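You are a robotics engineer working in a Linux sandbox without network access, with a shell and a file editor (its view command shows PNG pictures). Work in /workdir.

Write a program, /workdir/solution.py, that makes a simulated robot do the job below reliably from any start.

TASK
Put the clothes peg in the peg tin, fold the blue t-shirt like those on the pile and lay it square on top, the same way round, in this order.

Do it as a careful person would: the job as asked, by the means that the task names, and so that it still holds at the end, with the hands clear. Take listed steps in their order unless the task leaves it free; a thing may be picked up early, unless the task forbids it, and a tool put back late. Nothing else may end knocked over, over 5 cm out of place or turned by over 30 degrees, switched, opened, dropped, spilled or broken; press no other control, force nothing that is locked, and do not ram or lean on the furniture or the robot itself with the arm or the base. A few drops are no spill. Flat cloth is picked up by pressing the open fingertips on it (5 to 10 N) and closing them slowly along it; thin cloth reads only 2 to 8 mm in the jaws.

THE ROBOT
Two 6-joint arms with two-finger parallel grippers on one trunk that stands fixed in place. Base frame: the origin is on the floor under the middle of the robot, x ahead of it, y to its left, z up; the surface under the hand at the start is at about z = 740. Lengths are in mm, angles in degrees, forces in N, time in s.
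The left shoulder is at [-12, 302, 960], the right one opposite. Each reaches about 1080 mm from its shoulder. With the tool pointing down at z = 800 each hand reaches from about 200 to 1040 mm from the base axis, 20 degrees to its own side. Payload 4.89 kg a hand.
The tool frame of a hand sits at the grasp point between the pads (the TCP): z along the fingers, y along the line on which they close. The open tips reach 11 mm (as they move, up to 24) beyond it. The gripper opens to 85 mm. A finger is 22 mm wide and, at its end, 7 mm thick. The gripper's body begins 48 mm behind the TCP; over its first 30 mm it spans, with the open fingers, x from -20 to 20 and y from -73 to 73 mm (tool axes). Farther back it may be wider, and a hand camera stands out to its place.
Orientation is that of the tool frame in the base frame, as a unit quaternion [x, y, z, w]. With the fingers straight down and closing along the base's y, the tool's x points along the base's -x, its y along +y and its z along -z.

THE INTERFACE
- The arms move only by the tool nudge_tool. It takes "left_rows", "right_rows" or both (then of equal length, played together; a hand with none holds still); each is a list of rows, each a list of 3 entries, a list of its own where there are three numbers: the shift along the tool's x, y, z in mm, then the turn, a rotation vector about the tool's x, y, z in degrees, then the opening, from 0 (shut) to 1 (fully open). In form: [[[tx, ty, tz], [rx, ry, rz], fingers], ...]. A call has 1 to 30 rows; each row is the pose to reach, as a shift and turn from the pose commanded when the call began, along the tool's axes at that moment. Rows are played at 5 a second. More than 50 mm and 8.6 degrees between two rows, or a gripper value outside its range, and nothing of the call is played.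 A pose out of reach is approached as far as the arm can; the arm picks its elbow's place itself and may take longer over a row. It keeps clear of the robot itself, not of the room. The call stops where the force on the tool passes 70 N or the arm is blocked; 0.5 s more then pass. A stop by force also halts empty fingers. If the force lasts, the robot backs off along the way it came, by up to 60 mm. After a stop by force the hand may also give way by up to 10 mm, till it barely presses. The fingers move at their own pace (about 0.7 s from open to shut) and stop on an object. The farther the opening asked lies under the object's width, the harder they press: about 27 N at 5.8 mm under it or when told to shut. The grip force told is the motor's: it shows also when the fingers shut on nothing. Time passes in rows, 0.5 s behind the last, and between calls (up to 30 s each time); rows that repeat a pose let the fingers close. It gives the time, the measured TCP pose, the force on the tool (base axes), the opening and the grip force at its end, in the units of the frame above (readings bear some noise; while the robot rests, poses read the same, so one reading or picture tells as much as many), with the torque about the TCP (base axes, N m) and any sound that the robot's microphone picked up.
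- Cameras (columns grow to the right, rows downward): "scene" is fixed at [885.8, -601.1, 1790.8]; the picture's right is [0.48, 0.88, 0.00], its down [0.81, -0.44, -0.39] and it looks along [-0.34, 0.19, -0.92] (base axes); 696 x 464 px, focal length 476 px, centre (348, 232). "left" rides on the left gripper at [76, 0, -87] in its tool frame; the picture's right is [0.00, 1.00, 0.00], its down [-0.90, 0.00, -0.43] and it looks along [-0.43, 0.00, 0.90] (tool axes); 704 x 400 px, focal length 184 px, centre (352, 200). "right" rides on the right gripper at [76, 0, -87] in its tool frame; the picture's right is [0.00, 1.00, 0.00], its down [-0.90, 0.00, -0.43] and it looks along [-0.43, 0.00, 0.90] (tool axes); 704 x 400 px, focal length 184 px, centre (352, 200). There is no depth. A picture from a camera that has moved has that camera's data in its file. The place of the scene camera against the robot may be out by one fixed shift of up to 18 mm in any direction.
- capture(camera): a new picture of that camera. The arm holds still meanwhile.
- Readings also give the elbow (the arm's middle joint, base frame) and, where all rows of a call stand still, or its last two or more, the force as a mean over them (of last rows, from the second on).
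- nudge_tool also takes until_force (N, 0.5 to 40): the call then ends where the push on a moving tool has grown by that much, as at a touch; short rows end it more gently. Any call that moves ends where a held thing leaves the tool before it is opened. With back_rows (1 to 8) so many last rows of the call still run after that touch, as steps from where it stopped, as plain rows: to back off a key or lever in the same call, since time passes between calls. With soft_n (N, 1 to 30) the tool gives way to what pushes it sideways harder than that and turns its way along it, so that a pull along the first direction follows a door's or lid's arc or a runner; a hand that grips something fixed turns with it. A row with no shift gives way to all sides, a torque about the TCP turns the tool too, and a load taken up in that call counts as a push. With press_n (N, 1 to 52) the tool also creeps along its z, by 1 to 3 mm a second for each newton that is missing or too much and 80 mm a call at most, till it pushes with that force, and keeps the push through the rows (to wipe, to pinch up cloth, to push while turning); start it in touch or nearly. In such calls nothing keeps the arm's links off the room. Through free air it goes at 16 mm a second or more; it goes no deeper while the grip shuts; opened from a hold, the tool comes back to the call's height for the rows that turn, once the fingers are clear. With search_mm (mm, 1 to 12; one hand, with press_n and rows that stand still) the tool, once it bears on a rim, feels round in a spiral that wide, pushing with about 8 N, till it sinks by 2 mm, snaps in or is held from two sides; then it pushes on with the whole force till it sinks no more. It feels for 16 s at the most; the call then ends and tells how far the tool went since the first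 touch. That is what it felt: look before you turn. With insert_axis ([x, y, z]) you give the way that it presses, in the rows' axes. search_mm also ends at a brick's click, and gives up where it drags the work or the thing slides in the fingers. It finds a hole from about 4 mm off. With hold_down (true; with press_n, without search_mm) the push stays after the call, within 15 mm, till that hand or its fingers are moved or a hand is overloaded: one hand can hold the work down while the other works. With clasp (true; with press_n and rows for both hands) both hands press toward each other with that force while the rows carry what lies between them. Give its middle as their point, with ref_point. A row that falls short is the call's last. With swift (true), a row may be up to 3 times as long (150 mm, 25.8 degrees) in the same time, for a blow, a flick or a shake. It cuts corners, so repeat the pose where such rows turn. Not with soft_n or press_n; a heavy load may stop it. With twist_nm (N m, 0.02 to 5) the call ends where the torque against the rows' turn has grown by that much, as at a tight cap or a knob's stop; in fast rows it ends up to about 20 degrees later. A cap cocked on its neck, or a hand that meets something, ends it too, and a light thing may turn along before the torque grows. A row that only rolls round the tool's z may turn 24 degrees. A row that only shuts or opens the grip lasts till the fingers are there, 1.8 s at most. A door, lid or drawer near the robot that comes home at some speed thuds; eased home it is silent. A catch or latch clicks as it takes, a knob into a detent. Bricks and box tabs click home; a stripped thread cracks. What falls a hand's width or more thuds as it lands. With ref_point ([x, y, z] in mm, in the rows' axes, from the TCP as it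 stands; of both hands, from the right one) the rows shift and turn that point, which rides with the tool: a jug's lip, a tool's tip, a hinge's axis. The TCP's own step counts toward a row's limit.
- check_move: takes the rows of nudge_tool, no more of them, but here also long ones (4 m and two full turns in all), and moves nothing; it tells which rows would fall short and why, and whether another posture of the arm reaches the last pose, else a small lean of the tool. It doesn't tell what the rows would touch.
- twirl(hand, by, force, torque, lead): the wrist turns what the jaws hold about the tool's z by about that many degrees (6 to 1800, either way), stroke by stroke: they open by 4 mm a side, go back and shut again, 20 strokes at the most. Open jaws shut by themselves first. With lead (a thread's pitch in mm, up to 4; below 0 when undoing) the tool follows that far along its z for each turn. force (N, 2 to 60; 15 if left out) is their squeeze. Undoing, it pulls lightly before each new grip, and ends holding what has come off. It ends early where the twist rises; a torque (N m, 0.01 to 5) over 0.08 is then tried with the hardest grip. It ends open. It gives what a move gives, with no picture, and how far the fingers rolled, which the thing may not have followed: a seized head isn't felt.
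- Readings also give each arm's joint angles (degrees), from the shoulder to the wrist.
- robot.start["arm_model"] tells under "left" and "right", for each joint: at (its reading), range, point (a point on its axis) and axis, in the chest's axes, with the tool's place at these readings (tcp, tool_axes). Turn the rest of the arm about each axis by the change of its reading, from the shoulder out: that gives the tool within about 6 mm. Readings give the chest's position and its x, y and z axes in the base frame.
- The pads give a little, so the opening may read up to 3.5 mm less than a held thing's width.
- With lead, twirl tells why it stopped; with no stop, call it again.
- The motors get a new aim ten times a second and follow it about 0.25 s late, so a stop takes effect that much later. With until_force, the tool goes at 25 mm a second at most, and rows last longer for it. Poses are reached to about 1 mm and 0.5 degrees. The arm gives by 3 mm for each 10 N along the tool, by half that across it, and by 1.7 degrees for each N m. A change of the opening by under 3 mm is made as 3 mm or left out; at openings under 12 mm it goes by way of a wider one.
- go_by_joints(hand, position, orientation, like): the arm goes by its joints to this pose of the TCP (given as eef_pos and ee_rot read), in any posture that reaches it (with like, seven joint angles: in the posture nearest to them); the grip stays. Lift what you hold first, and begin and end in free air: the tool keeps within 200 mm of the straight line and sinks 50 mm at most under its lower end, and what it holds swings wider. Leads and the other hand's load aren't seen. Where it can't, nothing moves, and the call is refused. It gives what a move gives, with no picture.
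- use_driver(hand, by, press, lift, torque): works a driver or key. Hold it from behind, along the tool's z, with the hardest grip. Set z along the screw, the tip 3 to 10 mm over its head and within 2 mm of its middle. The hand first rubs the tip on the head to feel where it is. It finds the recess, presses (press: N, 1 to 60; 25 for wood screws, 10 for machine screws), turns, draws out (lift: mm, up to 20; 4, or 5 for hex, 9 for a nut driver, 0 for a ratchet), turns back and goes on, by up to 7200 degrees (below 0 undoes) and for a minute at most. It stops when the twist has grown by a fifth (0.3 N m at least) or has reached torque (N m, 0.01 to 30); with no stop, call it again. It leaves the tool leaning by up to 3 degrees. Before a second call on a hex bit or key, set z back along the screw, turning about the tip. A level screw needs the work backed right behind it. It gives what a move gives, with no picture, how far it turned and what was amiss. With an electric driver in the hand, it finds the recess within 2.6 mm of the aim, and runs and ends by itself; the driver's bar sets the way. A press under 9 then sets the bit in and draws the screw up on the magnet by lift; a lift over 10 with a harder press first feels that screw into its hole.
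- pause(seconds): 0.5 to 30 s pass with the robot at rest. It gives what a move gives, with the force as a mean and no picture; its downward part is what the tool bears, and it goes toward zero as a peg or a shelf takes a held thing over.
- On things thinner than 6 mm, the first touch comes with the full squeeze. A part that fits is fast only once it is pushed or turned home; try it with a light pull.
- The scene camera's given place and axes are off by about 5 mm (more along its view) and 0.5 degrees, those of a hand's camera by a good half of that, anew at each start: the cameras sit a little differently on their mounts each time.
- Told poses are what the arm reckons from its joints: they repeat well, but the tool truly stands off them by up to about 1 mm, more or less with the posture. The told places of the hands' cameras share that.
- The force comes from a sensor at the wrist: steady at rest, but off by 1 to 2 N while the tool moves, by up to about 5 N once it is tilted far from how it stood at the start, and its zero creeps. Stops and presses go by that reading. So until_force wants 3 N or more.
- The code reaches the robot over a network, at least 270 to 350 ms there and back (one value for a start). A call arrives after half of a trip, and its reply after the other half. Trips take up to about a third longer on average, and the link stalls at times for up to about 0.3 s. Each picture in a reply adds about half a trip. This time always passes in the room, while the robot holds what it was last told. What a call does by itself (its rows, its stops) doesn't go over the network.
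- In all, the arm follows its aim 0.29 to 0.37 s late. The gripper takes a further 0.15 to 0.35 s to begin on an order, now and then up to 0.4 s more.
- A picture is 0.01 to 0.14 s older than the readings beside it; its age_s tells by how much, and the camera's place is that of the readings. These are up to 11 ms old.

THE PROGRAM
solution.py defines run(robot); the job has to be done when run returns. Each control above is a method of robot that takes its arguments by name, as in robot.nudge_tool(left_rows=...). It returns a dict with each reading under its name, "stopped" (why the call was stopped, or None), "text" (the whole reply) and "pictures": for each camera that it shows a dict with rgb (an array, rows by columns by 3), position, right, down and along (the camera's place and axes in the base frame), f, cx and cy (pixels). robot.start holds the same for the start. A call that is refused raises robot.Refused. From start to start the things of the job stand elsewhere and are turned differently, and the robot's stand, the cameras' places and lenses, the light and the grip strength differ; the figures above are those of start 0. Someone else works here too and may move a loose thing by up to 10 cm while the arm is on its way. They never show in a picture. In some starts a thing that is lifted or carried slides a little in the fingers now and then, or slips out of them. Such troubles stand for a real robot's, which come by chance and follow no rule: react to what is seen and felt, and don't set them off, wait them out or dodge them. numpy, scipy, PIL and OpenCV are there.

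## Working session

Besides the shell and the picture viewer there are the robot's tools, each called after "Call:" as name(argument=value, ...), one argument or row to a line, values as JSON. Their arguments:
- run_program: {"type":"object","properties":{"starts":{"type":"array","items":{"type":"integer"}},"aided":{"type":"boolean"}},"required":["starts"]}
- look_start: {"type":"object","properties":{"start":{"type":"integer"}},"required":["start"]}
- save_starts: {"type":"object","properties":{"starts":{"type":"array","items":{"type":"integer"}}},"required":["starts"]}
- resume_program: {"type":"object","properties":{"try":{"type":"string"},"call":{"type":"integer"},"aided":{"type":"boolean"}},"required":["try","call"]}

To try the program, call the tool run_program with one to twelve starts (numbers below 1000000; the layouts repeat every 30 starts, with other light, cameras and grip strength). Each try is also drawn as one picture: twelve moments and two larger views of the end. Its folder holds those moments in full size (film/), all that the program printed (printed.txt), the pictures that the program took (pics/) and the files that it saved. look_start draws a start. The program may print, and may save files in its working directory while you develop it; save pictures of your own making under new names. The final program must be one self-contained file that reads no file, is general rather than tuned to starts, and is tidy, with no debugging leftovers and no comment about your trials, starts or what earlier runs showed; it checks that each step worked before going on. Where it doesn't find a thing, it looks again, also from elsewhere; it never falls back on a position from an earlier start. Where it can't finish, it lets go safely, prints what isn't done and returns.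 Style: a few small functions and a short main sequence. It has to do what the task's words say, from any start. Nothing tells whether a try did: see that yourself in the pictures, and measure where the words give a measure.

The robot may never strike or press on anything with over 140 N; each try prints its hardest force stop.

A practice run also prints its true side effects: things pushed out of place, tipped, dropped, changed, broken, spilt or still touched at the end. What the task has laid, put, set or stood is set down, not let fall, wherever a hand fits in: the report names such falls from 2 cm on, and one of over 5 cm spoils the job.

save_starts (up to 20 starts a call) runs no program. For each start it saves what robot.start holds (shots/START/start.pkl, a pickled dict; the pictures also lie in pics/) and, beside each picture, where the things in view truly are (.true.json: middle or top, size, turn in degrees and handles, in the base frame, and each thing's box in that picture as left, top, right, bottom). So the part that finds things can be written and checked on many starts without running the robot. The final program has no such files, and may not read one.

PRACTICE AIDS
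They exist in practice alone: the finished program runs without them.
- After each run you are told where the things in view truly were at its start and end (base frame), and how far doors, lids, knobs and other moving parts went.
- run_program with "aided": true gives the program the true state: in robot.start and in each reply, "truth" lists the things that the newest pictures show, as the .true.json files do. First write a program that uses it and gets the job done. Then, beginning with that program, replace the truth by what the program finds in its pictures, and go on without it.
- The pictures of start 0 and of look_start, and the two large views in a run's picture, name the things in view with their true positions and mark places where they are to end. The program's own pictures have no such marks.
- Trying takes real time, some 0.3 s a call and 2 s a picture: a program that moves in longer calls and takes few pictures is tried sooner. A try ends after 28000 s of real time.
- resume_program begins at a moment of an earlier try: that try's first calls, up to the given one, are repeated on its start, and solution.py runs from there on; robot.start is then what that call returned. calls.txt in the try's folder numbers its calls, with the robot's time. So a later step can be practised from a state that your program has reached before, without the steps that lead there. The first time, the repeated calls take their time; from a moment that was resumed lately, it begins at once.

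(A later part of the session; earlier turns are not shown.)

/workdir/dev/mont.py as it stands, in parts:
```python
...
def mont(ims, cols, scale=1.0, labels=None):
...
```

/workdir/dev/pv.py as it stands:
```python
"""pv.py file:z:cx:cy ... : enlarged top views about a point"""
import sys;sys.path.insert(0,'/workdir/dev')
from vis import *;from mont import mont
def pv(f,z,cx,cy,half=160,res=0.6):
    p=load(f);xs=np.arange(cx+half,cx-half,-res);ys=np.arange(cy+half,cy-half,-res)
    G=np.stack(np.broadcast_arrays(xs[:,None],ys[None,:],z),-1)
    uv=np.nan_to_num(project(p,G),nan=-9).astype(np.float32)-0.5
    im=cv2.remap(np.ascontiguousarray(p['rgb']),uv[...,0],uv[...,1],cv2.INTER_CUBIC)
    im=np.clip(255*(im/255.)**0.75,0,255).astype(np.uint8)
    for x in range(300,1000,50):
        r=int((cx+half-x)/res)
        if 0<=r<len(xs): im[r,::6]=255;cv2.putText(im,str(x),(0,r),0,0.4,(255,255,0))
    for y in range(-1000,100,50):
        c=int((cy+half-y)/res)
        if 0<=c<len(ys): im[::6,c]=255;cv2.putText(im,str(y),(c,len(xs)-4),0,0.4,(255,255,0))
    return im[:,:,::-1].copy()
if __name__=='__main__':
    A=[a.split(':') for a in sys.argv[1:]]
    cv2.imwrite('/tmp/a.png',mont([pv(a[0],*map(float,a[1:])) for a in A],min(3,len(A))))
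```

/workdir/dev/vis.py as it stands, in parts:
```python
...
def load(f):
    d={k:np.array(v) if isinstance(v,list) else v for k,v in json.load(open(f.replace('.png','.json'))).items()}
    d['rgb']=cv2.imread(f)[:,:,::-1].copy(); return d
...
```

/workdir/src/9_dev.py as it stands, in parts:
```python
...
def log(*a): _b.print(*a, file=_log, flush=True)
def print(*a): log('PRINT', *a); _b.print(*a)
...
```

```bash
cd /workdir; cat src/4_task.py
```

```text
# ---------------------------------------------------------------------------------- the peg

def nearest(things, spot, name):
    require(things, f"the {name} is not where it was")
    return min(things, key=lambda thing: length(thing[0] - spot))


def grasp_peg(arms, spot, angle):
    """Homes in on the peg until two looks agree, and grips it across its middle."""
    for _ in range(5):
        yaw = wrap(angle, 180)
        arms.move({"right": [(*spot, TABLE + 140, yaw, 0, 0)]}, opening=0.55)
        aim, (spot, angle) = spot, nearest(find_pegs(arms.look()), spot, "peg")
        if length(spot - aim) < 4 and abs(wrap(angle - yaw, 180)) < 8:
            arms.move({"right": [(*spot, TABLE + 27, yaw, 0, 0)]}, step=25)
            arms.jaws(["right"], 0)
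            break
    require(arms.holds("right", 8), "the peg was missed")


def put_peg_in_tin(arms):
    tin = search(arms, find_tin, "tin")
    pegs = find_pegs(look_down_on(arms, tin, TABLE + 250))
    if any(length(spot - tin) < 45 for spot, _ in pegs):
        return True
    spot, angle = search(arms, lambda picture: next(iter(find_pegs(picture)), None), "peg")
    heap = find_shirt(arms.look())
    lane = max(spot[0], 700 if heap is None else GRID[heap][:, 0].max() + 90)
    grasp_peg(arms, spot, angle)
    held = arms.pose("right")
    arms.move({"right": [raised(held, 40), (lane, held[1], TABLE + 70, held[3], 0, 0),
                         (lane, tin[1] + 170, TABLE + 70, 0, 0, 0), (lane, tin[1] + 150, TABLE + 170, 0, 0, 0)]}, step=35)
    tin = find_tin(look_down_on(arms, tin, TABLE + 170))
    require(tin is not None, "the tin is not where it was")
    require(arms.holds("right", 8), "the peg slipped")
    arms.move({"right": [(*tin, TABLE + 130, 0, 0, 0), (*tin, TABLE + 45, 0, 0, 0)]}, step=25)
    arms.move({"right": [(*tin, TABLE + 30, 0, 0, 0)]}, step=3, until_force=4)
    let_go(arms, ["right"])
    return any(length(spot - tin) < 45 for spot, _ in find_pegs(look_down_on(arms, tin, TABLE + 250)))


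# ---------------------------------------------------------------------------------- spreading

def spread(arms, middle, angle, hang):
    """Lifts the shirt in both hands, pulls it taut and draws it down onto the table toward the robot."""
    x, y = middle
    top = TABLE + hang + 70
    start, width = arms.middle(), length(arms.line())
    turn = wrap(angle - heading(arms.line()))
    carry(arms, [(*start[:2], start[2] + 110, angle - turn),
                 ((start[0] + 620) / 2, (start[1] + y) / 2, top - 120, angle - turn / 2),
                 (620, y, top, angle)], max(width - 10, 260))
    carry(arms, [(620, y, top, angle)], 570, step=8, until_force=3)
    far = min(x + hang + 50, 840)
    carry(arms, [(far, y, top, angle), (far - 10, y, top - 70, angle), (x + 70, y, TABLE + 65, angle),
                 (x, y, TABLE + 33, angle)], length(arms.line()) - 16, step=np.array([35, 30, 35, 25]))
    let_go(arms)


def shake_out(arms, points):
    """Hangs the shirt from its farthest tip, takes the end that trails and spreads it between the two."""
    free = points[(points[:, 1] < -70) | (points[:, 0] < 500)]
    require(len(free), "the shirt is out of reach")
    spot, ridge = inside_corner(points, free[np.linalg.norm(free - points.mean(0), axis=1).argmax()])
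    pinch(arms, plan_pinches(arms, {"right": spot}, ridge), 0.6)
    held = arms.pose("right")
    way = [(560, -140, 1300), (560, -100, 1270), (560, -560, 820)]
    arms.move({"right": [raised(held, 120)] + [reaching("right", (*p, held[3], 0, 0)) for p in way],
               "left": [PARK] * 3 + [(560, -100, 1100, 0, 0, 0)]})
    tail = find_shirt(arms.look("left"))
    require(tail is not None, "the shirt's end is not to be seen")
    spot, ridge = inside_corner(GRID[tail], corner(GRID[tail], along(90)))
    pinch(arms, plan_pinches(arms, {"left": spot}, ridge), 0.6)
    spread(arms, (430, -260), 90, hang=340)


def by_hand(first, second):
    """Two spots as {hand: spot}, the left hand taking the one more on its side."""
    return dict(zip(HANDS, sorted((first, second), key=lambda spot: -spot @ along(105))))


def side_hold(arms, shirt):
    """Poses that take a hem corner and the shoulder or sleeve above it, and where to lay the shirt."""
    for side, (upper, slant) in product((1, -1), ((shirt.shoulder, 0), (shirt.sleeve, 16))):
        with suppress(Setback):
            hem, top = (inside_corner(shirt.points, tip)[0] for tip in (shirt.hem(side), upper(side)))
            require(220 < length(hem - top) < 430, "that side does not lie free")
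            spots = by_hand(hem, top)
            hem_side = 1 if spots["left"] is hem else -1
            angle = 90 - slant * hem_side
            poses = plan_pinches(arms, spots, turn=wrap(angle - heading(spots["left"] - spots["right"])))
            report("hold", side, slant, hem, top)
            return poses, (420, -250 + 28 * hem_side), angle
    return None


def spread_out(arms):
    """Spreads and turns the shirt until it lies flat, front up and across the table."""
    since_shaken = []
    for _ in range(10):
        picture = overview(arms)
        mask = find_shirt(picture)
        shirt = Shirt(search(arms, find_shirt, "shirt") if mask is None else mask)
        front_up = any(length(sail - shirt.place((0, 165))) < 70 for sail in find_sails(picture, TABLE + 4))
        report("state", shirt.match, shirt.openness, front_up, heading(shirt.down), shirt.stretch)
        if front_up and shirt.openness > 0.8 and shirt.match > 0.86 and abs(shirt.down[1]) > 0.85:
            return shirt
        since_shaken.append(shirt.openness)
        stuck = len(since_shaken) > 4 or (len(since_shaken) > 2 and max(since_shaken[-2:]) < 0.75)
        hold = None if stuck or shirt.openness < 0.4 else side_hold(arms, shirt)
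        if hold:
            pinch(arms, hold[0], 0.55)
            spread(arms, *hold[1:], hang=390)
        else:
            since_shaken.clear()
            shake_out(arms, shirt.points)
    raise Setback("the shirt does not lie flat")


# ---------------------------------------------------------------------------------- folding

def fold_first_side(arms, shirt):
    """Lifts the shirt along a fold line and lays it front down: the flap falls onto its back."""
    hem = corner(shirt.points, shirt.down - shirt.across, shirt.hem(), HEM[0] - HEM_WIDTH / 2)
    shoulder = corner(shirt.points, shirt.across - 0.3 * shirt.down, shirt.neck(), 55)
    inward = unit(hem - shoulder)
    pinch(arms, plan_pinches(arms, by_hand(hem - 14 * inward, shoulder + 16 * inward)), 0.5)
    spread(arms, (438, -246 + 12 * np.sign(shirt.down[1])), 90, hang=330)


def mirrored(spot, start, end):
    normal = left_of(unit(end - start))
    return spot - 2 * normal * ((spot - start) @ normal)


def turn_over(arms, ends, rise, lean=(0, 0)):
    """Carries both pinches in a low arc to {hand: (x, y, z)}, leaning the fingers on the way."""
    ways = {}
    for hand in HANDS:
        start = arms.pose(hand)
        end = np.array([*ends[hand], start[3], *(start[4:] + lean)])
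        apex = rise * length(end[:2] - start[:2])
        ways[hand] = [reaching(hand, raised(start + part * (end - start), lift * apex))
                      for part, lift in ((0.1, 0.45), (0.4, 1), (0.9, 0.1), (1, 0))]
    arms.move(ways, step=22)


def fold_second_side(arms):
    """Folds the far side in so that the collar lies in the middle; gives the way to the hem."""
    shirt = Shirt(search(arms, find_shirt, "shirt"))
    inward = -shirt.outward
    down = left_of(inward) * np.sign(left_of(inward) @ shirt.down)
    collar, hem, sleeve = (shirt.neck(1) + shirt.neck(-1)) / 2, shirt.hem(), shirt.sleeve()
    to_collar, to_hem = (shirt.near_edge + spot @ inward for spot in (collar, hem))
    report("first side", to_collar, to_hem, (hem - collar) @ down, shirt.match, shirt.openness)
    require(shirt.match > 0.86 and abs(to_collar - FOLDED_WIDTH / 2) < 17 and 205 < to_hem < 260
            and (hem - collar) @ down > 395, "the first side is not folded straight")
    fold = (collar + inward * (0.75 * FOLDED_WIDTH + 6 - to_collar / 2), hem + inward * (HEM_WIDTH + 6 - to_hem))
    hem, sleeve = hem - 14 * (inward + down), inside_corner(shirt.points, sleeve, 17)[0]
    spots = by_hand(hem, sleeve)
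    pinch(arms, plan_pinches(arms, spots, heading(down)), 0.4)
    turn_over(arms, {h: (*(mirrored(hem, *fold) + 6 * down), TABLE + 38) if spots[h] is hem
                     else (*mirrored(sleeve, *fold), TABLE + 48) for h in HANDS}, 0.25, 40 * inward)
    let_go(arms, opening=0.2, wipe=-32 * inward)
    return down


def end_spots(points, down, inset):
    """Where to pinch the two corners of a folded shirt's lower end."""
    end = points[points @ down > (points @ down).max() - 45]
    return [edge_point(points, corner(end, across) - 21 * across, down) - inset * down
            for across in (left_of(down), -left_of(down))]


def fold_in_half(arms, down):
    """Lays the hem up onto the shoulders."""
    mask = find_shirt(overview(arms), TABLE + 9)
    down, top, size, edges = outline(mask, down)
    widths = np.ptp(edges, axis=1)
    report("strip", size, widths[::8], heading(down))
    require(size > 395 and widths.max() < FOLDED_WIDTH + 18 and widths[:15].min() > FOLDED_WIDTH - 28,
            "the sides are not folded straight")
    spots = dict(zip(HANDS, sorted(end_spots(GRID[mask], down, 13), key=lambda spot: spot[0])))
    pinch(arms, plan_pinches(arms, spots), 0.45)
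    crease = top + (CREASE - 8 * (down[1] > 0)) * down
    turn_over(arms, {h: (*mirrored(spots[h], crease, crease + left_of(down)), TABLE + 48) for h in HANDS}, 0.36)
    let_go(arms, opening=0.25)
    return down


def see_packet(arms, down):
    """Checks the folded shirt; gives its points and the way to its last fold."""
    mask = find_shirt(overview(arms), TABLE + 16)
    down, _, size, edges = outline(mask, down)
    report("packet", size, np.ptp(edges, axis=1)[::4], heading(down))
    require(abs(size - CREASE - 12) < 24 and np.ptp(edges) < FOLDED_WIDTH + 22, "the last fold is not square")
    return GRID[mask], down


def pinch_packet(arms, points, down, turn=0):
    spots = dict(zip(HANDS, end_spots(points, down, 9)))
    pinch(arms, plan_pinches(arms, spots, ground=TABLE + 5, turn=turn), 0.48)


def make_room(arms, points, down):
    """Draws the folded shirt to the left end of the table."""
    pinch_packet(arms, points, down)
    x, y, z = arms.middle()
    carry(arms, [(x, y, z + 12, 180), (495, -40, z + 8, 180), (495, -35, z + 4, 180)],
          length(arms.line()), tuck=0, step=20)
    let_go(arms, opening=0.25)


# ---------------------------------------------------------------------------------- the pile

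class Pile:
    """The pile's middle, the way to its collars and, once it has been moved, its home."""

    def __init__(self, arms):
        self.arms, self.middle, self.up, self.home = arms, None, None, None

    def measure(self, near, height=PILE_HEIGHT):
        picture = look_down_on(self.arms, near - (40, 0), TABLE + 300)
        found = find_pile(picture, TABLE + height) or find_pile(overview(self.arms), TABLE + height)
        require(found, "the pile is not to be seen")
        self.middle, self.up = found

    def slide_to(self, end, height=PILE_HEIGHT):
        """Pushes the pile sideways with both open fingertips against its lowest shirt."""
        start = self.middle
        push = left_of(self.up) * np.sign(left_of(self.up) @ (end - start))

        def behind(middle, back, z):
            return (*(middle - (FOLDED_WIDTH / 2 + 12 + back) * push), TABLE + z, heading(push), *(15 * push))

        self.arms.move({"right": [behind(start, 40, 220), behind(start, 40, 70), behind(start, 40, 21),
                                  behind(end, 0, 21), behind(end, 30, 23), behind(end, 30, 220)]},
                       step=np.array([45, 40, 15, 14, 15, 40]), opening=1)
        self.measure(end, height)

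    def fetch(self, y):
        self.measure(search(self.arms, find_pile, "pile")[0])
        self.home = self.middle
        self.slide_to(np.array([min(self.home[0], 500), y]))
        require(abs(self.middle[1] - y) < 40, "the pile did not come along")

    def put_back(self, height=PILE_HEIGHT):
        self.measure(self.middle, height)
        if abs(self.middle[1] - self.home[1]) > 20:
            self.slide_to(self.home + (6, 0), height)
        report("back", self.middle - self.home, heading(self.up))
        return length(self.middle - self.home) < 35


def lay_on_pile(arms, points, down, pile):
    """Hangs the folded shirt from its last fold and draws it over the pile, front up."""
    up, angle = pile.up, heading(pile.up) + 90
    pinch_packet(arms, points, down, turn=wrap(heading(up) - heading(down)))
    start, width = arms.middle()[:2], length(arms.line()) + 3
    turn = wrap(angle - heading(arms.line()))
    top = TABLE + PILE_HEIGHT + 24
    edge = pile.middle - up * FOLDED_LENGTH / 2
    hung, beyond = start - 140 * down, edge + 250 * up
    carry(arms, [(*(start - 25 * down), TABLE + 90, angle - turn), (*hung, TABLE + 270, angle - turn),
                 (*((hung + beyond) / 2), top + 245, angle - turn / 2), (*beyond, top + 245, angle)],
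          width, tuck=TUCK, step=28)
    carry(arms, [(*beyond, top + 160, angle), (*(edge + 66 * up), top + 38, angle), (*(edge + 28 * up), top + 14, angle)],
          width, tuck=0, step=np.array([20, 22, 15]))
    let_go(arms, opening=0.2, wipe=-40 * up)


def check_neat(arms, pile):
    """The shirt has to lie front up, square and flush with the pile's edges."""
    arms.move({"left": [PARK]})
    picture = look_down_on(arms, pile.middle, TABLE + 380)
    mask, front = find_shirt(picture, TABLE + PILE_HEIGHT + 14), find_pile(picture, TABLE + LAID_HEIGHT)
    require(mask is not None and front, "the shirt's front does not show")
    spots = (GRID[mask] - pile.middle) @ np.array([left_of(pile.up), pile.up]).T
    beyond = np.array([spots.max(0), -spots.min(0)]) - (FOLDED_WIDTH / 2, FOLDED_LENGTH / 2)
    edges = outline(mask, -pile.up)[3]
    bumps = edges - np.vander(np.arange(len(edges)), 2) @ np.polyfit(np.arange(len(edges)), edges, 1)
    askew, aside = wrap(heading(front[1]) - heading(pile.up)), (front[0] - pile.middle) @ left_of(pile.up)
    report("laid", beyond.T.ravel(), np.ptp(edges, axis=1)[::4], abs(bumps).max(), askew, aside, (front[0] - pile.middle) @ pile.up)
    require(abs(beyond).max() < 20 and abs(beyond.sum(0)).max() < 22 and abs(bumps).max() < 10
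            and abs(askew) < 9 and abs(aside) < 18, "the shirt does not lie neatly on the pile")


def clear_pile(arms, pile):
    """Takes the shirt off the pile and out of its way, and slides the pile back."""
    points = GRID[search(arms, find_shirt, "shirt")]
    if (points[points[:, 0] < pile.middle[0] + 120, 1] < pile.middle[1] + 170).sum() > 500:
        spot = points[np.linalg.norm(points - points.mean(0), axis=1).argmin()]
        pinch(arms, plan_pinches(arms, {"right": spot}, 0, ground=TABLE + LAID_HEIGHT), 0.6)
        held = arms.pose("right")
        way = [(*spot, 1150), (760, -280, 1150), (790, -280, 1000), (770, -280, TABLE + 70)]
        arms.move({"right": [reaching("right", (*p, held[3], 0, 0)) for p in way]}, step=30)
        let_go(arms, ["right"], 0.6)
        return False
    return pile.put_back()


def fold_onto_pile(arms, pile):
    if pile.home is not None:
        require(persist(arms, lambda: clear_pile(arms, pile), 4), "the pile is not back in its place")
        pile.home = None
    fold_first_side(arms, spread_out(arms))
    points, down = see_packet(arms, fold_in_half(arms, fold_second_side(arms)))
    if down[1] > 0:
        make_room(arms, points, down)
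        points, down = see_packet(arms, down)
    pile.fetch(points[:, 1].min() - 130)
    lay_on_pile(arms, points, down, pile)
    check_neat(arms, pile)
    require(persist(arms, lambda: pile.put_back(LAID_HEIGHT), 3), "the pile is not back in its place")
    check_neat(arms, pile)
    return True


# ---------------------------------------------------------------------------------- the job

def set_down(arms):
    """Lowers whatever is still held onto the middle of the table and frees both hands."""
    lifted = [h for h in HANDS if arms.holds(h) and arms.pose(h)[2] > TABLE + 110][-1:]
    let_go(arms, [h for h in HANDS if h not in lifted], 0.6)
    for hand in lifted:
        if hand == "right":
            arms.move({"left": [PARK]})
        else:
            arms.move({"right": [(450, -650, 1130, 0, 0, 0)]})
        now = arms.pose(hand)
        arms.move({hand: [reaching(hand, (620, -150, now[2], now[3], 0, 0)), (500, -250, TABLE + 45, now[3], 0, 0)]}, step=30)
        let_go(arms, [hand], 0.6)


def persist(arms, step, tries):
    """Repeats a step until it has checked that it is done."""
    for _ in range(tries):
        try:
            if step():
                return True
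        except (Setback, arms.robot.Refused) as trouble:
            print("Setback:", trouble)
            try:
                set_down(arms)
            except (Setback, arms.robot.Refused):
                arms.jaws(HANDS, 1)
    return False


def run(robot):
    arms = Arms(robot)
    pile = Pile(arms)
    if not persist(arms, lambda: put_peg_in_tin(arms), 6):
        print("Not done: the peg is not in the tin, and the t-shirt is not folded.")
    elif persist(arms, lambda: fold_onto_pile(arms, pile), 7):
        print("Done.")
    else:
        if pile.home is not None:
            persist(arms, pile.put_back, 2)
        print("Not done: the t-shirt does not lie neatly folded on the pile.")
```

```bash
cd /workdir; cat src/9_dev.py; cat dev/build.sh dev/b1.py; ls dev
```

```text
# ---- dev hooks
import time as _time, builtins as _b
_log = open('log.txt', 'a')
def log(*a): _b.print(*a, file=_log, flush=True)
def print(*a): log('PRINT', *a); _b.print(*a)
def report(*a): log('R', *[x if isinstance(x, (str, bool)) else np.round(np.asarray(x, float), 2 if np.abs(x).max() < 1.5 else 0).tolist() for x in a])
class _Spy:
    def __init__(s, r):
        s.r = r; s.start = r.start; s.Refused = r.Refused; s.n = 0; s.t0 = _time.time(); s.truth = {t['name']: t for t in r.start.get('truth', [])}
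    def nudge_tool(s, **k):
        import inspect
        r = s.r.nudge_tool(**k); s.n += 1; a = Arms(s); a.state = r
        who = '<'.join([f.function for f in inspect.stack(0)[1:] if f.function not in ('play', 'move', 'jaws', '<lambda>')][:2])
        sh = [arm_shape(h, a.pose(h))[0] for h in HANDS]
        log(f"#{s.n} [{_time.time()-s.t0:.0f} t={r['t']:.0f}] {who}", *[f"{h[0]} {a.pose(h).round().astype(int).tolist()} F{np.round(r[h+'_force']).astype(int).tolist()} g{r[h+'_finger_gap']}/{r[h+'_gripper_force']:.0f}" for h in HANDS if h + '_rows' in k],
            f"gap{gap_between(*sh):.0f}/{min(map(gap_to_sideboard, sh)):.0f}", (r['stopped'] or '')[:90])
        return r
    def pause(s, **k):
        s.n += 1; return s.r.pause(**k)
    def capture(s, camera):
        r = s.r.capture(camera=camera); s.n += 1
        s.truth.update({t['name']: t for t in r.get('truth', [])}); t = s.truth.get('blue t-shirt')
        P=[(*[round(x) for x in q['centre'][:2]],round(q['yaw'])) for q in r.get('truth', []) if q['name']=='folded t-shirt']
        log(f'#{s.n} cap {camera}', *P, *(([[round(x) for x in c] for c in t['own_corners']], t['neck'], t['lies_open'], t['top_z'], *([[[round(x) for x in c] for c in t['corners']]] if t['centre'][2]>780 and t['lies_open']>0.2 else [])) if t else ()))
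        return r
_run = run
def run(robot):
    robot = _Spy(robot)
    if 'entry' in globals():
        arms = Arms(robot)
        arms.opening = {h: min(1, robot.start[h + '_finger_gap'] / 85) if robot.start[h + '_finger_gap'] > 20 else 0 for h in HANDS}
        entry(arms)
    else: _run(robot)
#!/bin/bash
cd /workdir; cat src/[1-4]_*.py src/9_dev.py $1 > solution.py

_fold = fold_onto_pile
def fold_onto_pile(arms, pile):
    global TUCK
    if arms.state['t'] > 560:
        raise Setback('dev time cap')
    TUCK = (3, 8, 13)[int(abs(arms.robot.start['pictures']['scene']['position'][0]) * 10 + arms.state['t']) % 3]
    report('tuck', TUCK)
    return _fold(arms, pile)
__pycache__
b1.py
base.py
build.sh
data.py
dry.py
ds.py
e1.py
e2.py
e3.py
e4.py
e5.py
exp.py
fin.py
lay.py
lres.py
m1.png
m2.png
mix.py
mock.py
mont.py
mot.py
pv.py
res.py
seq.py
show.py
stages.py
t_find.py
t_fit.py
t_fit2.py
t_hold.py
v.sh
vis.py
```

```bash
cd /workdir; for s in 8 9 12 15 16 17 19 20 21 22 23 24; do echo "== $s"; grep -E "^(R (tuck|first|strip|packet|laid|back)|PRINT)" runs/026_start$s/log.txt | grep -v "time cap" | cut -c1-170 | head -16; done; cat dev/fin.py dev/lres.py dev/seq.py
```

```text
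== 8
R tuck 8.0
R first side 121.0 232.0 440.0 0.93 0.84
PRINT Setback: the first side is not folded straight
R tuck 3.0
R first side 90.0 238.0 436.0 0.94 0.8
R strip 430.0 [184.0, 172.0, 172.0, 172.0, 172.0, 168.0, 166.0, 164.0] -90.0
R packet 213.0 [193.0, 190.0, 191.0, 189.0, 185.0, 183.0] -97.0
R laid [16.0, 18.0, 12.0, -8.0] [222.0, 220.0, 212.0, 204.0, 194.0, 184.0, 180.0] 4.0 5.0 -4.0 16.0
PRINT Setback: the shirt does not lie neatly on the pile
R tuck 13.0
PRINT Setback: the right hand caught no cloth
PRINT Setback: the right hand caught no cloth
PRINT Setback: the right hand caught no cloth
PRINT Setback: the right hand caught no cloth
PRINT Setback: the pile is not back in its place
R tuck 13.0
== 9
R tuck 3.0
PRINT Setback: the shirt does not lie flat
R tuck 3.0
R first side 88.0 222.0 437.0 0.93 0.75
R strip 430.0 [182.0, 178.0, 174.0, 170.0, 168.0, 170.0, 168.0, 162.0] -92.0
R packet 215.0 [182.0, 186.0, 186.0, 186.0, 180.0, 180.0] -92.0
R laid [24.0, -15.0, -38.0, 42.0] [166.0, 191.0, 201.0, 200.0, 197.0, 194.0, 68.0, 59.0, 54.0] 62.0 8.0 -3.0 -25.0
PRINT Setback: the shirt does not lie neatly on the pile
PRINT Setback: stopped in row 6 (right hand): the force on the tool passed its limit at 70 N (the readings are from after the stop); the commanded pose is now the measure
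R back [31.0, 2.0] 25.0
PRINT Not done: the t-shirt does not lie neatly folded on the pile.
== 12
R tuck 13.0
R first side 87.0 234.0 436.0 0.94 0.78
PRINT Setback: the left hand fell short
R tuck 8.0
R first side 73.0 242.0 422.0 0.9 0.72
PRINT Setback: the first side is not folded straight
R tuck 13.0
R first side 71.0 234.0 414.0 0.88 0.68
PRINT Setback: the first side is not folded straight
R tuck 3.0
PRINT Setback: the shirt does not lie flat
PRINT Not done: the t-shirt does not lie neatly folded on the pile.
== 15
PRINT Setback: the peg is not where it was
PRINT Setback: the peg is not where it was
PRINT Setback: the peg is not where it was
R tuck 13.0
R first side 84.0 228.0 429.0 0.94 0.76
PRINT Setback: the left hand fell short
R tuck 3.0
R first side 87.0 231.0 416.0 0.9 0.71
R strip 416.0 [184.0, 188.0, 180.0, 168.0, 178.0, 178.0, 170.0, 164.0] 92.0
R packet 205.0 [188.0, 190.0, 196.0, 198.0, 192.0, 194.0] 99.0
R packet 217.0 [188.0, 195.0, 201.0, 199.0, 192.0, 190.0] 92.0
R laid [-2.0, 17.0, -23.0, 24.0] [195.0, 198.0, 193.0, 186.0, 187.0, 186.0, 180.0] 5.0 -6.0 23.0 3.0
PRINT Setback: the shirt does not lie neatly on the pile
R back [1.0, 35.0] -15.0
R back [1.0, 32.0] -16.0
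PRINT Not done: the t-shirt does not lie neatly folded on the pile.
== 16
R tuck 8.0
R first side 88.0 234.0 424.0 0.94 0.77
PRINT Setback: the left hand fell short
R tuck 13.0
R first side 106.0 235.0 421.0 0.9 0.73
R strip 420.0 [199.0, 192.0, 188.0, 188.0, 184.0, 178.0, 171.0, 163.0] 93.0
R packet 210.0 [206.0, 216.0, 214.0, 206.0, 207.0, 201.0] 98.0
PRINT Setback: the last fold is not square
R tuck 3.0
R first side 99.0 228.0 441.0 0.93 0.81
R strip 433.0 [184.0, 180.0, 176.0, 174.0, 172.0, 172.0, 170.0, 166.0] -91.0
R packet 223.0 [185.0, 185.0, 187.0, 187.0, 187.0, 183.0, 181.0] -95.0
R laid [20.0, 17.0, 6.0, -2.0] [225.0, 218.0, 211.0, 199.0, 188.0, 183.0, 172.0] 3.0 -8.0 -11.0 11.0
PRINT Setback: the shirt does not lie neatly on the pile
R back [-87.0, 20.0] -53.0
R back [-82.0, 18.0] -53.0
== 17
PRINT Setback: the peg was missed
R tuck 3.0
R first side 91.0 232.0 427.0 0.93 0.77
PRINT Setback: the left hand fell short
R tuck 8.0
R first side 81.0 242.0 407.0 0.9 0.71
R strip 430.0 [188.0, 186.0, 186.0, 168.0, 178.0, 176.0, 178.0, 174.0] 92.0
R packet 218.0 [190.0, 197.0, 199.0, 197.0, 197.0, 197.0] 94.0
R packet 220.0 [194.0, 204.0, 202.0, 202.0, 202.0, 200.0, 190.0] 87.0
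R laid [12.0, 11.0, -12.0, 4.0] [181.0, 211.0, 213.0, 213.0, 136.0, 123.0, 121.0] 41.0 0.5 49.0 -9.0
PRINT Setback: the shirt does not lie neatly on the pile
R tuck 8.0
PRINT Setback: the right hand caught no cloth
PRINT Setback: the right hand caught no cloth
PRINT Setback: the right hand caught no cloth
PRINT Setback: the right hand caught no cloth
== 19
R tuck 3.0
R first side 98.0 236.0 427.0 0.94 0.78
R strip 431.0 [192.0, 192.0, 190.0, 186.0, 184.0, 178.0, 170.0, 166.0] 92.0
R packet 210.0 [194.0, 194.0, 191.0, 189.0, 190.0, 201.0] 98.0
R packet 212.0 [196.0, 196.0, 194.0, 194.0, 194.0, 194.0] 90.0
R laid [17.0, -2.0, -1.0, 5.0] [183.0, 197.0, 197.0, 193.0, 189.0, 191.0, 193.0] 5.0 2.0 23.0 3.0
PRINT Setback: the shirt does not lie neatly on the pile
R tuck 3.0
PRINT Setback: the right hand caught no cloth
PRINT Setback: the right hand caught no cloth
PRINT Setback: the right hand caught no cloth
PRINT Setback: the right hand caught no cloth
PRINT Setback: the pile is not back in its place
R tuck 3.0
PRINT Setback: the right hand caught no cloth
PRINT Setback: the right hand caught no cloth
== 20
R tuck 3.0
R first side 93.0 232.0 439.0 0.92 0.79
PRINT Setback: the left hand fell short
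R tuck 13.0
R first side 77.0 233.0 419.0 0.92 0.71
PRINT Setback: the first side is not folded straight
R tuck 8.0
R first side 105.0 232.0 436.0 0.93 0.81
R strip 431.0 [182.0, 182.0, 180.0, 178.0, 172.0, 170.0, 168.0, 166.0] -90.0
R packet 216.0 [191.0, 190.0, 188.0, 188.0, 187.0, 188.0] -97.0
R laid [25.0, -2.0, -14.0, 9.0] [206.0, 207.0, 200.0, 194.0, 189.0, 187.0, 184.0] 3.0 8.0 10.0 2.0
PRINT Setback: the shirt does not lie neatly on the pile
R back [28.0, 16.0] 18.0
PRINT Not done: the t-shirt does not lie neatly folded on the pile.
== 21
R tuck 3.0
R first side 86.0 236.0 430.0 0.94 0.77
PRINT Setback: the left hand fell short
R tuck 13.0
R first side 68.0 238.0 404.0 0.87 0.67
PRINT Setback: the first side is not folded straight
R tuck 8.0
R first side 98.0 246.0 404.0 0.86 0.69
R strip 411.0 [196.0, 196.0, 186.0, 186.0, 182.0, 178.0, 172.0, 160.0] 92.0
R packet 196.0 [220.0, 240.0, 244.0, 252.0, 246.0, 198.0] 93.0
PRINT Setback: the last fold is not square
R tuck 3.0
R first side 77.0 234.0 413.0 0.91 0.72
R strip 420.0 [178.0, 172.0, 168.0, 160.0, 174.0, 176.0, 174.0, 168.0] 90.0
R packet 208.0 [180.0, 188.0, 192.0, 192.0, 194.0, 194.0] 93.0
R packet 204.0 [186.0, 190.0, 192.0, 194.0, 198.0, 196.0] 89.0
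== 22
R tuck 13.0
PRINT Setback: stopped in row 12 (right hand): the held thing left the tool; the commanded pose is now the measured one
R tuck 13.0
R first side 83.0 236.0 419.0 0.93 0.74
PRINT Setback: the left hand fell short
R tuck 3.0
PRINT Setback: the shirt's outline is not where it should be
R tuck 8.0
PRINT Setback: stopped in row 9 (right hand): the held thing left the tool; the commanded pose is now the measured one
PRINT Not done: the t-shirt does not lie neatly folded on the pile.
== 23
PRINT Setback: stopped in row 25 (right hand): the held thing left the tool; the commanded pose is now the measured one
R tuck 8.0
R first side 98.0 229.0 426.0 0.92 0.76
R strip 429.0 [184.0, 180.0, 174.0, 172.0, 170.0, 174.0, 170.0, 160.0] -91.0
R packet 208.0 [186.0, 184.0, 182.0, 178.0, 178.0, 174.0] -90.0
R laid [4.0, 4.0, -3.0, 5.0] [194.0, 190.0, 184.0, 180.0, 174.0, 165.0, 145.0] 12.0 2.0 -15.0 10.0
PRINT Setback: the shirt does not lie neatly on the pile
R tuck 13.0
PRINT Setback: the right hand caught no cloth
PRINT Setback: the right hand caught no cloth
PRINT Setback: the right hand caught no cloth
PRINT Setback: the right hand caught no cloth
PRINT Setback: the pile is not back in its place
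R tuck 8.0
PRINT Setback: the right hand caught no cloth
PRINT Setback: the right hand caught no cloth
== 24
PRINT Setback: the peg was missed
R tuck 8.0
R first side 86.0 229.0 435.0 0.93 0.78
PRINT Setback: the left hand fell short
R tuck 13.0
R first side 91.0 234.0 427.0 0.94 0.76
R strip 431.0 [184.0, 184.0, 180.0, 177.0, 177.0, 173.0, 165.0, 162.0] 93.0
R packet 209.0 [187.0, 189.0, 189.0, 185.0, 183.0, 181.0] 96.0
R packet 211.0 [190.0, 192.0, 190.0, 186.0, 184.0, 178.0] 90.0
R laid [21.0, 11.0, 2.0, -2.0] [217.0, 215.0, 207.0, 197.0, 189.0, 179.0, 165.0] 4.0 -2.0 16.0 15.0
PRINT Setback: the shirt does not lie neatly on the pile
R tuck 13.0
PRINT Setback: the right hand caught no cloth
PRINT Setback: the right hand caught no cloth
PRINT Setback: the right hand caught no cloth
PRINT Setback: the right hand caught no cloth
"""fin.py run [k]: enlarged top view of the k-th last right-camera picture of each start"""
import sys,glob;sys.path.insert(0,'/workdir/dev')
from pv import *
k=int(sys.argv[2]) if len(sys.argv)>2 else 1
ims=[];names=[]
for d in sorted(glob.glob(f'/workdir/runs/{sys.argv[1]}_start*'),key=lambda d:int(d.split('start')[1])):
    f=sorted(glob.glob(d+'/pics/*_right.png'))[-k];p=load(f)
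    if p['position'][2]>1280: ims.append(pv(f,745,560,-250,300,1.5))
    else: ims.append(pv(f,798,*p['position'][:2],160,0.8))
    names.append(d.split('start')[1]+' '+f[-13:-10])
cv2.imwrite('/tmp/a.png',mont(ims,4,1,names))
"""lres.py runs: top view and side view at the end of lay experiments"""
import sys,glob;sys.path.insert(0,'/workdir/dev')
from pv import *
def side(f,half=150,res=0.6):
    p=load(f);c=p['position'];y=c[1]+180
    xs=np.arange(c[0]+36+half,c[0]+36-half,-res);zs=np.arange(860,730,-res)
    G=np.stack(np.broadcast_arrays(xs[None,:],y,zs[:,None]),-1)
    uv=np.nan_to_num(project(p,G),nan=-9).astype(np.float32)-0.5
    im=cv2.remap(np.ascontiguousarray(p['rgb']),uv[...,0],uv[...,1],cv2.INTER_CUBIC)
    return np.clip(255*(im/255.)**0.75,0,255).astype(np.uint8)[:,:,::-1].copy()
ims=[];names=[]
for r in sys.argv[1].split(','):
    fs=[f for f in sorted(glob.glob(f'/workdir/runs/{r}*/pics/*_right.png'))]
    for a,b in zip(fs,fs[1:]):
        p=load(a)
        if load(b)['position'][2]<900 and '/000' not in a:
            ims.append(np.vstack([pv(a,800,*p["position"][:2],150,0.6)[:500,:500],side(b)[:216,:500]]));names.append(r+' '+a[-13:-10])
cv2.imwrite('/tmp/a.png',mont(ims,min(4,len(ims)),1,names))
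"""seq.py run starts [from [to]]: overview pictures in order, with the fitted pattern"""
import sys,glob,os;sys.path.insert(0,'/workdir/dev')
from pv import *
exec(''.join(open(f).read() for f in sorted(glob.glob('/workdir/src/[1-2]_*.py'))))
def overviews(d):
    out=[];last=None
    for f in sorted(glob.glob(d+'/pics/*_right.png'))[1:]:
        p=load(f)
        if p['position'][2]<1280: continue
        m=find_shirt(p)
        if m is None: continue
        if last is not None and (m^last).sum()<0.03*m.sum(): continue
        last=m;out.append((f,p,m))
    return out
def draw(f,p,m,res=2.0,half=310,fit=True):
    cx,cy=590,-250;im=pv(f,744,cx,cy,half,res)
    px=lambda q:(int((cy+half-q[1])/res),int((cx+half-q[0])/res))
    if fit:
        s=Shirt(m);P=[s.place(q,1) for q in HALF_SHIRT]+[s.place(q,-1) for q in HALF_SHIRT[::-1]]
        cv2.polylines(im,[np.int32([px(q) for q in P])],True,(0,255,0),1)
        cv2.putText(im,f'{s.match:.2f} {s.openness:.2f}',(150,14),0,0.5,(255,255,255))
    return im
if __name__=='__main__':
    ims=[];names=[];a=int(sys.argv[3]) if len(sys.argv)>3 else 1;b=int(sys.argv[4]) if len(sys.argv)>4 else None
    for s in sys.argv[2].split(','):
        for f,p,m in overviews(f'/workdir/runs/{sys.argv[1]}_start{s}')[a:b]:
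            ims.append(draw(f,p,m));names.append(s+' '+f[-13:-10])
    cv2.imwrite('/tmp/a.png',mont(ims,6,1,names))
```

```bash
cd /workdir; for s in 12 15 16 22; do echo "== $s"; grep -B3 "fell short" runs/026_start$s/log.txt | cut -c1-220 | head -8; done; cat > dev/laid.py <<'E'
"""laid.py RUN: the picture from which each lay was judged"""
import sys,glob,re;sys.path.insert(0,'/workdir/dev')
from pv import *
ims=[];names=[]
for r in sys.argv[1].split(','):
  for d in sorted(glob.glob(f'/workdir/runs/{r}_start*'),key=lambda d:int(d.split('start')[1])):
    L=open(d+'/log.txt').read().split('\n');fs=sorted(glob.glob(d+'/pics/*_right.png'))[1:]
    n=-1
    for l in L:
        if ' cap right' in l: n+=1;last=l
        if l.startswith('R laid'):
            f=fs[n];p=load(f);ims.append(pv(f,798,*p['position'][:2],165,0.75));names.append(r+'/'+d.split('start')[1]+' '+f[-13:-10]);print(names[-1],l,'\n    ',last)
cv2.imwrite('/tmp/a.png',mont(ims,4,1,names))
E
python3 dev/laid.py 026
```

```text
== 12
#59 [1048 t=181] turn_over<fold_second_side l [534, -35, 774, 90, 40, 0] F[2, 0, -1] g2.5/36 r [485, -346, 786, -90, 40, 0] F[-2, -1, 0] g2.5/35 gap103/87 
#60 [1064 t=183] let_go<fold_second_side l [533, -35, 774, 90, 40, 0] F[2, -1, -1] g17.3/0 r [485, -346, 786, -90, 40, 0] F[-2, -1, 0] g17.6/0 gap103/87 
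#61 [1075 t=184] let_go<fold_second_side l [501, -35, 774, 90, 40, 0] F[1, 0, -1] g17.3/0 r [461, -346, 786, -90, 40, 0] F[-2, -1, 0] g17.6/0 gap101/106 
PRINT Setback: the left hand fell short
== 15
#115 [1674 t=329] turn_over<fold_second_side l [547, -40, 776, 90, 40, 0] F[1, 0, 1] g3.2/45 r [492, -342, 784, -90, 40, 0] F[0, -1, 0] g2.9/11 gap96/84 
#116 [1687 t=331] let_go<fold_second_side l [547, -40, 776, 90, 40, 0] F[1, 0, 1] g17.1/0 r [492, -342, 784, -90, 40, 0] F[0, -1, 0] g16.8/0 gap96/85 
#117 [1704 t=333] let_go<fold_second_side l [515, -40, 802, 90, 40, 0] F[1, 0, 0] g17.1/0 r [460, -342, 797, -90, 40, 0] F[0, -1, -1] g16.8/0 gap96/101 
PRINT Setback: the left hand fell short
== 16
#65 [1215 t=206] turn_over<fold_second_side l [541, -49, 775, 90, 40, 0] F[0, -1, -4] g3.5/22 r [493, -347, 784, -90, 40, 0] F[0, 1, 1] g2.9/6 gap92/95 
#66 [1231 t=208] let_go<fold_second_side l [542, -49, 775, 90, 40, 0] F[0, -1, -4] g17.7/0 r [493, -348, 784, -90, 40, 0] F[0, 1, 1] g16.8/0 gap91/95 
#67 [1244 t=210] let_go<fold_second_side l [509, -49, 802, 90, 40, 0] F[0, 0, -2] g17.7/0 r [461, -347, 796, -90, 40, 0] F[0, 1, 1] g16.8/0 gap90/112 
PRINT Setback: the left hand fell short
== 22
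#113 [2435 t=374] turn_over<fold_second_side l [542, -50, 776, 90, 40, 0] F[0, 0, 0] g3.2/22 r [498, -343, 785, -90, 40, 0] F[1, 1, 1] g2.4/8 gap84/96 
#114 [2447 t=376] let_go<fold_second_side l [542, -49, 776, 90, 40, 0] F[0, -1, 1] g17.3/0 r [498, -343, 784, -90, 40, 0] F[1, 1, 0] g17.3/0 gap85/95 
#115 [2460 t=378] let_go<fold_second_side l [510, -49, 859, 90, 40, 0] F[-2, 0, 0] g17.3/0 r [466, -343, 845, -90, 40, 0] F[1, 0, 0] g17.3/0 gap85/112 
PRINT Setback: the left hand fell short
026/8 162 R laid [16.0, 18.0, 12.0, -8.0] [222.0, 220.0, 212.0, 204.0, 194.0, 184.0, 180.0] 4.0 5.0 -4.0 16.0 
     #127 cap right (496, -349, -90) (498, -347, -90) [[591, -278, 794], [584, -453, 775], [562, -306, 799], [546, -364, 786]] [614.0, -329.0, 779.0] 0.3 819.0 [[399, -432, 787], [591, -455, 783], [593, -252, 801], [395, -271, 790]]
026/9 314 R laid [24.0, -15.0, -38.0, 42.0] [166.0, 191.0, 201.0, 200.0, 197.0, 194.0, 68.0, 59.0, 54.0] 62.0 8.0 -3.0 -25.0 
     #264 cap right (458, -336, -84) (462, -329, -84) [[524, -248, 788], [534, -367, 786], [483, -273, 807], [470, -345, 787]] [542.0, -314.0, 783.0] 0.26 819.0 [[349, -421, 799], [551, -402, 800], [518, -233, 803], [335, -257, 806]]
026/15 241 R laid [-2.0, 17.0, -23.0, 24.0] [195.0, 198.0, 193.0, 186.0, 187.0, 186.0, 180.0] 5.0 -6.0 23.0 3.0 
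     #197 cap right (505, -363, -92) (508, -363, -92) [[546, -321, 786], [510, -439, 791], [506, -386, 797], [502, -366, 808]] [586.0, -388.0, 783.0] 0.28 824.0 [[580, -442, 786], [589, -292, 791], [385, -272, 787], [372, -452, 801]]
026/16 243 R laid [20.0, 17.0, 6.0, -2.0] [225.0, 218.0, 211.0, 199.0, 188.0, 183.0, 172.0] 3.0 -8.0 -11.0 11.0 
     #199 cap right (487, -349, -89) (492, -348, -89) [[569, -236, 747], [574, -439, 783], [540, -313, 791], [568, -356, 792]] [601.0, -353.0, 781.0] 0.31 816.0 [[579, -458, 790], [584, -236, 796], [397, -269, 789], [383, -438, 795]]
026/17 198 R laid [12.0, 11.0, -12.0, 4.0] [181.0, 211.0, 213.0, 213.0, 136.0, 123.0, 121.0] 41.0 0.5 49.0 -9.0 
     #160 cap right (492, -366, -87) (496, -361, -87) [[562, -284, 786], [554, -434, 783], [502, -395, 795], [520, -393, 801]] [587.0, -339.0, 783.0] 0.29 824.0 [[392, -453, 796], [571, -454, 810], [568, -264, 801], [371, -283, 794]]
026/19 131 R laid [17.0, -2.0, -1.0, 5.0] [183.0, 197.0, 197.0, 193.0, 189.0, 191.0, 193.0] 5.0 2.0 23.0 3.0 
     #101 cap right (479, -363, -88) (484, -360, -88) [[568, -294, 784], [544, -425, 783], [492, -340, 786], [515, -374, 805]] [587.0, -341.0, 783.0] 0.3 818.0 [[386, -459, 793], [577, -440, 792], [574, -265, 785], [373, -265, 796]]
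026/20 246 R laid [25.0, -2.0, -14.0, 9.0] [206.0, 207.0, 200.0, 194.0, 189.0, 187.0, 184.0] 3.0 8.0 10.0 2.0 
     #203 cap right (495, -335, -87) (499, -330, -87) [[573, -246, 792], [560, -409, 784], [496, -292, 804], [518, -333, 787]] [584.0, -290.0, 791.0] 0.28 816.0 [[390, -417, 801], [591, -395, 797], [563, -212, 796], [380, -244, 798]]
026/21 274 R laid [7.0, 4.0, -10.0, 7.0] [189.0, 202.0, 202.0, 198.0, 194.0, 96.0, 96.0] 49.0 -2.0 36.0 -2.0 
     #228 cap right (483, -353, -88) (486, -350, -88) [[559, -296, 786], [537, -415, 784], [498, -352, 788], [514, -386, 804]] [583.0, -348.0, 788.0] 0.29 824.0 [[370, -446, 790], [556, -440, 811], [566, -262, 795], [365, -267, 792]]
026/23 160 R laid [4.0, 4.0, -3.0, 5.0] [194.0, 190.0, 184.0, 180.0, 174.0, 165.0, 145.0] 12.0 2.0 -15.0 10.0 
     #126 cap right (485, -360, -81) (489, -352, -81) [[539, -268, 791], [569, -405, 787], [540, -311, 811], [496, -298, 809]] [591.0, -333.0, 783.0] 0.27 828.0 [[407, -453, 795], [599, -438, 793], [565, -258, 812], [368, -298, 795]]
026/24 193 R laid [21.0, 11.0, 2.0, -2.0] [217.0, 215.0, 207.0, 197.0, 189.0, 179.0, 165.0] 4.0 -2.0 16.0 15.0 
     #156 cap right (497, -371, -86) (500, -366, -86) [[583, -268, 759], [560, -440, 797], [544, -366, 790], [591, -348, 783]] [612.0, -385.0, 781.0] 0.3 825.0 [[396, -455, 797], [611, -440, 803], [585, -244, 783], [395, -293, 796]]
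```

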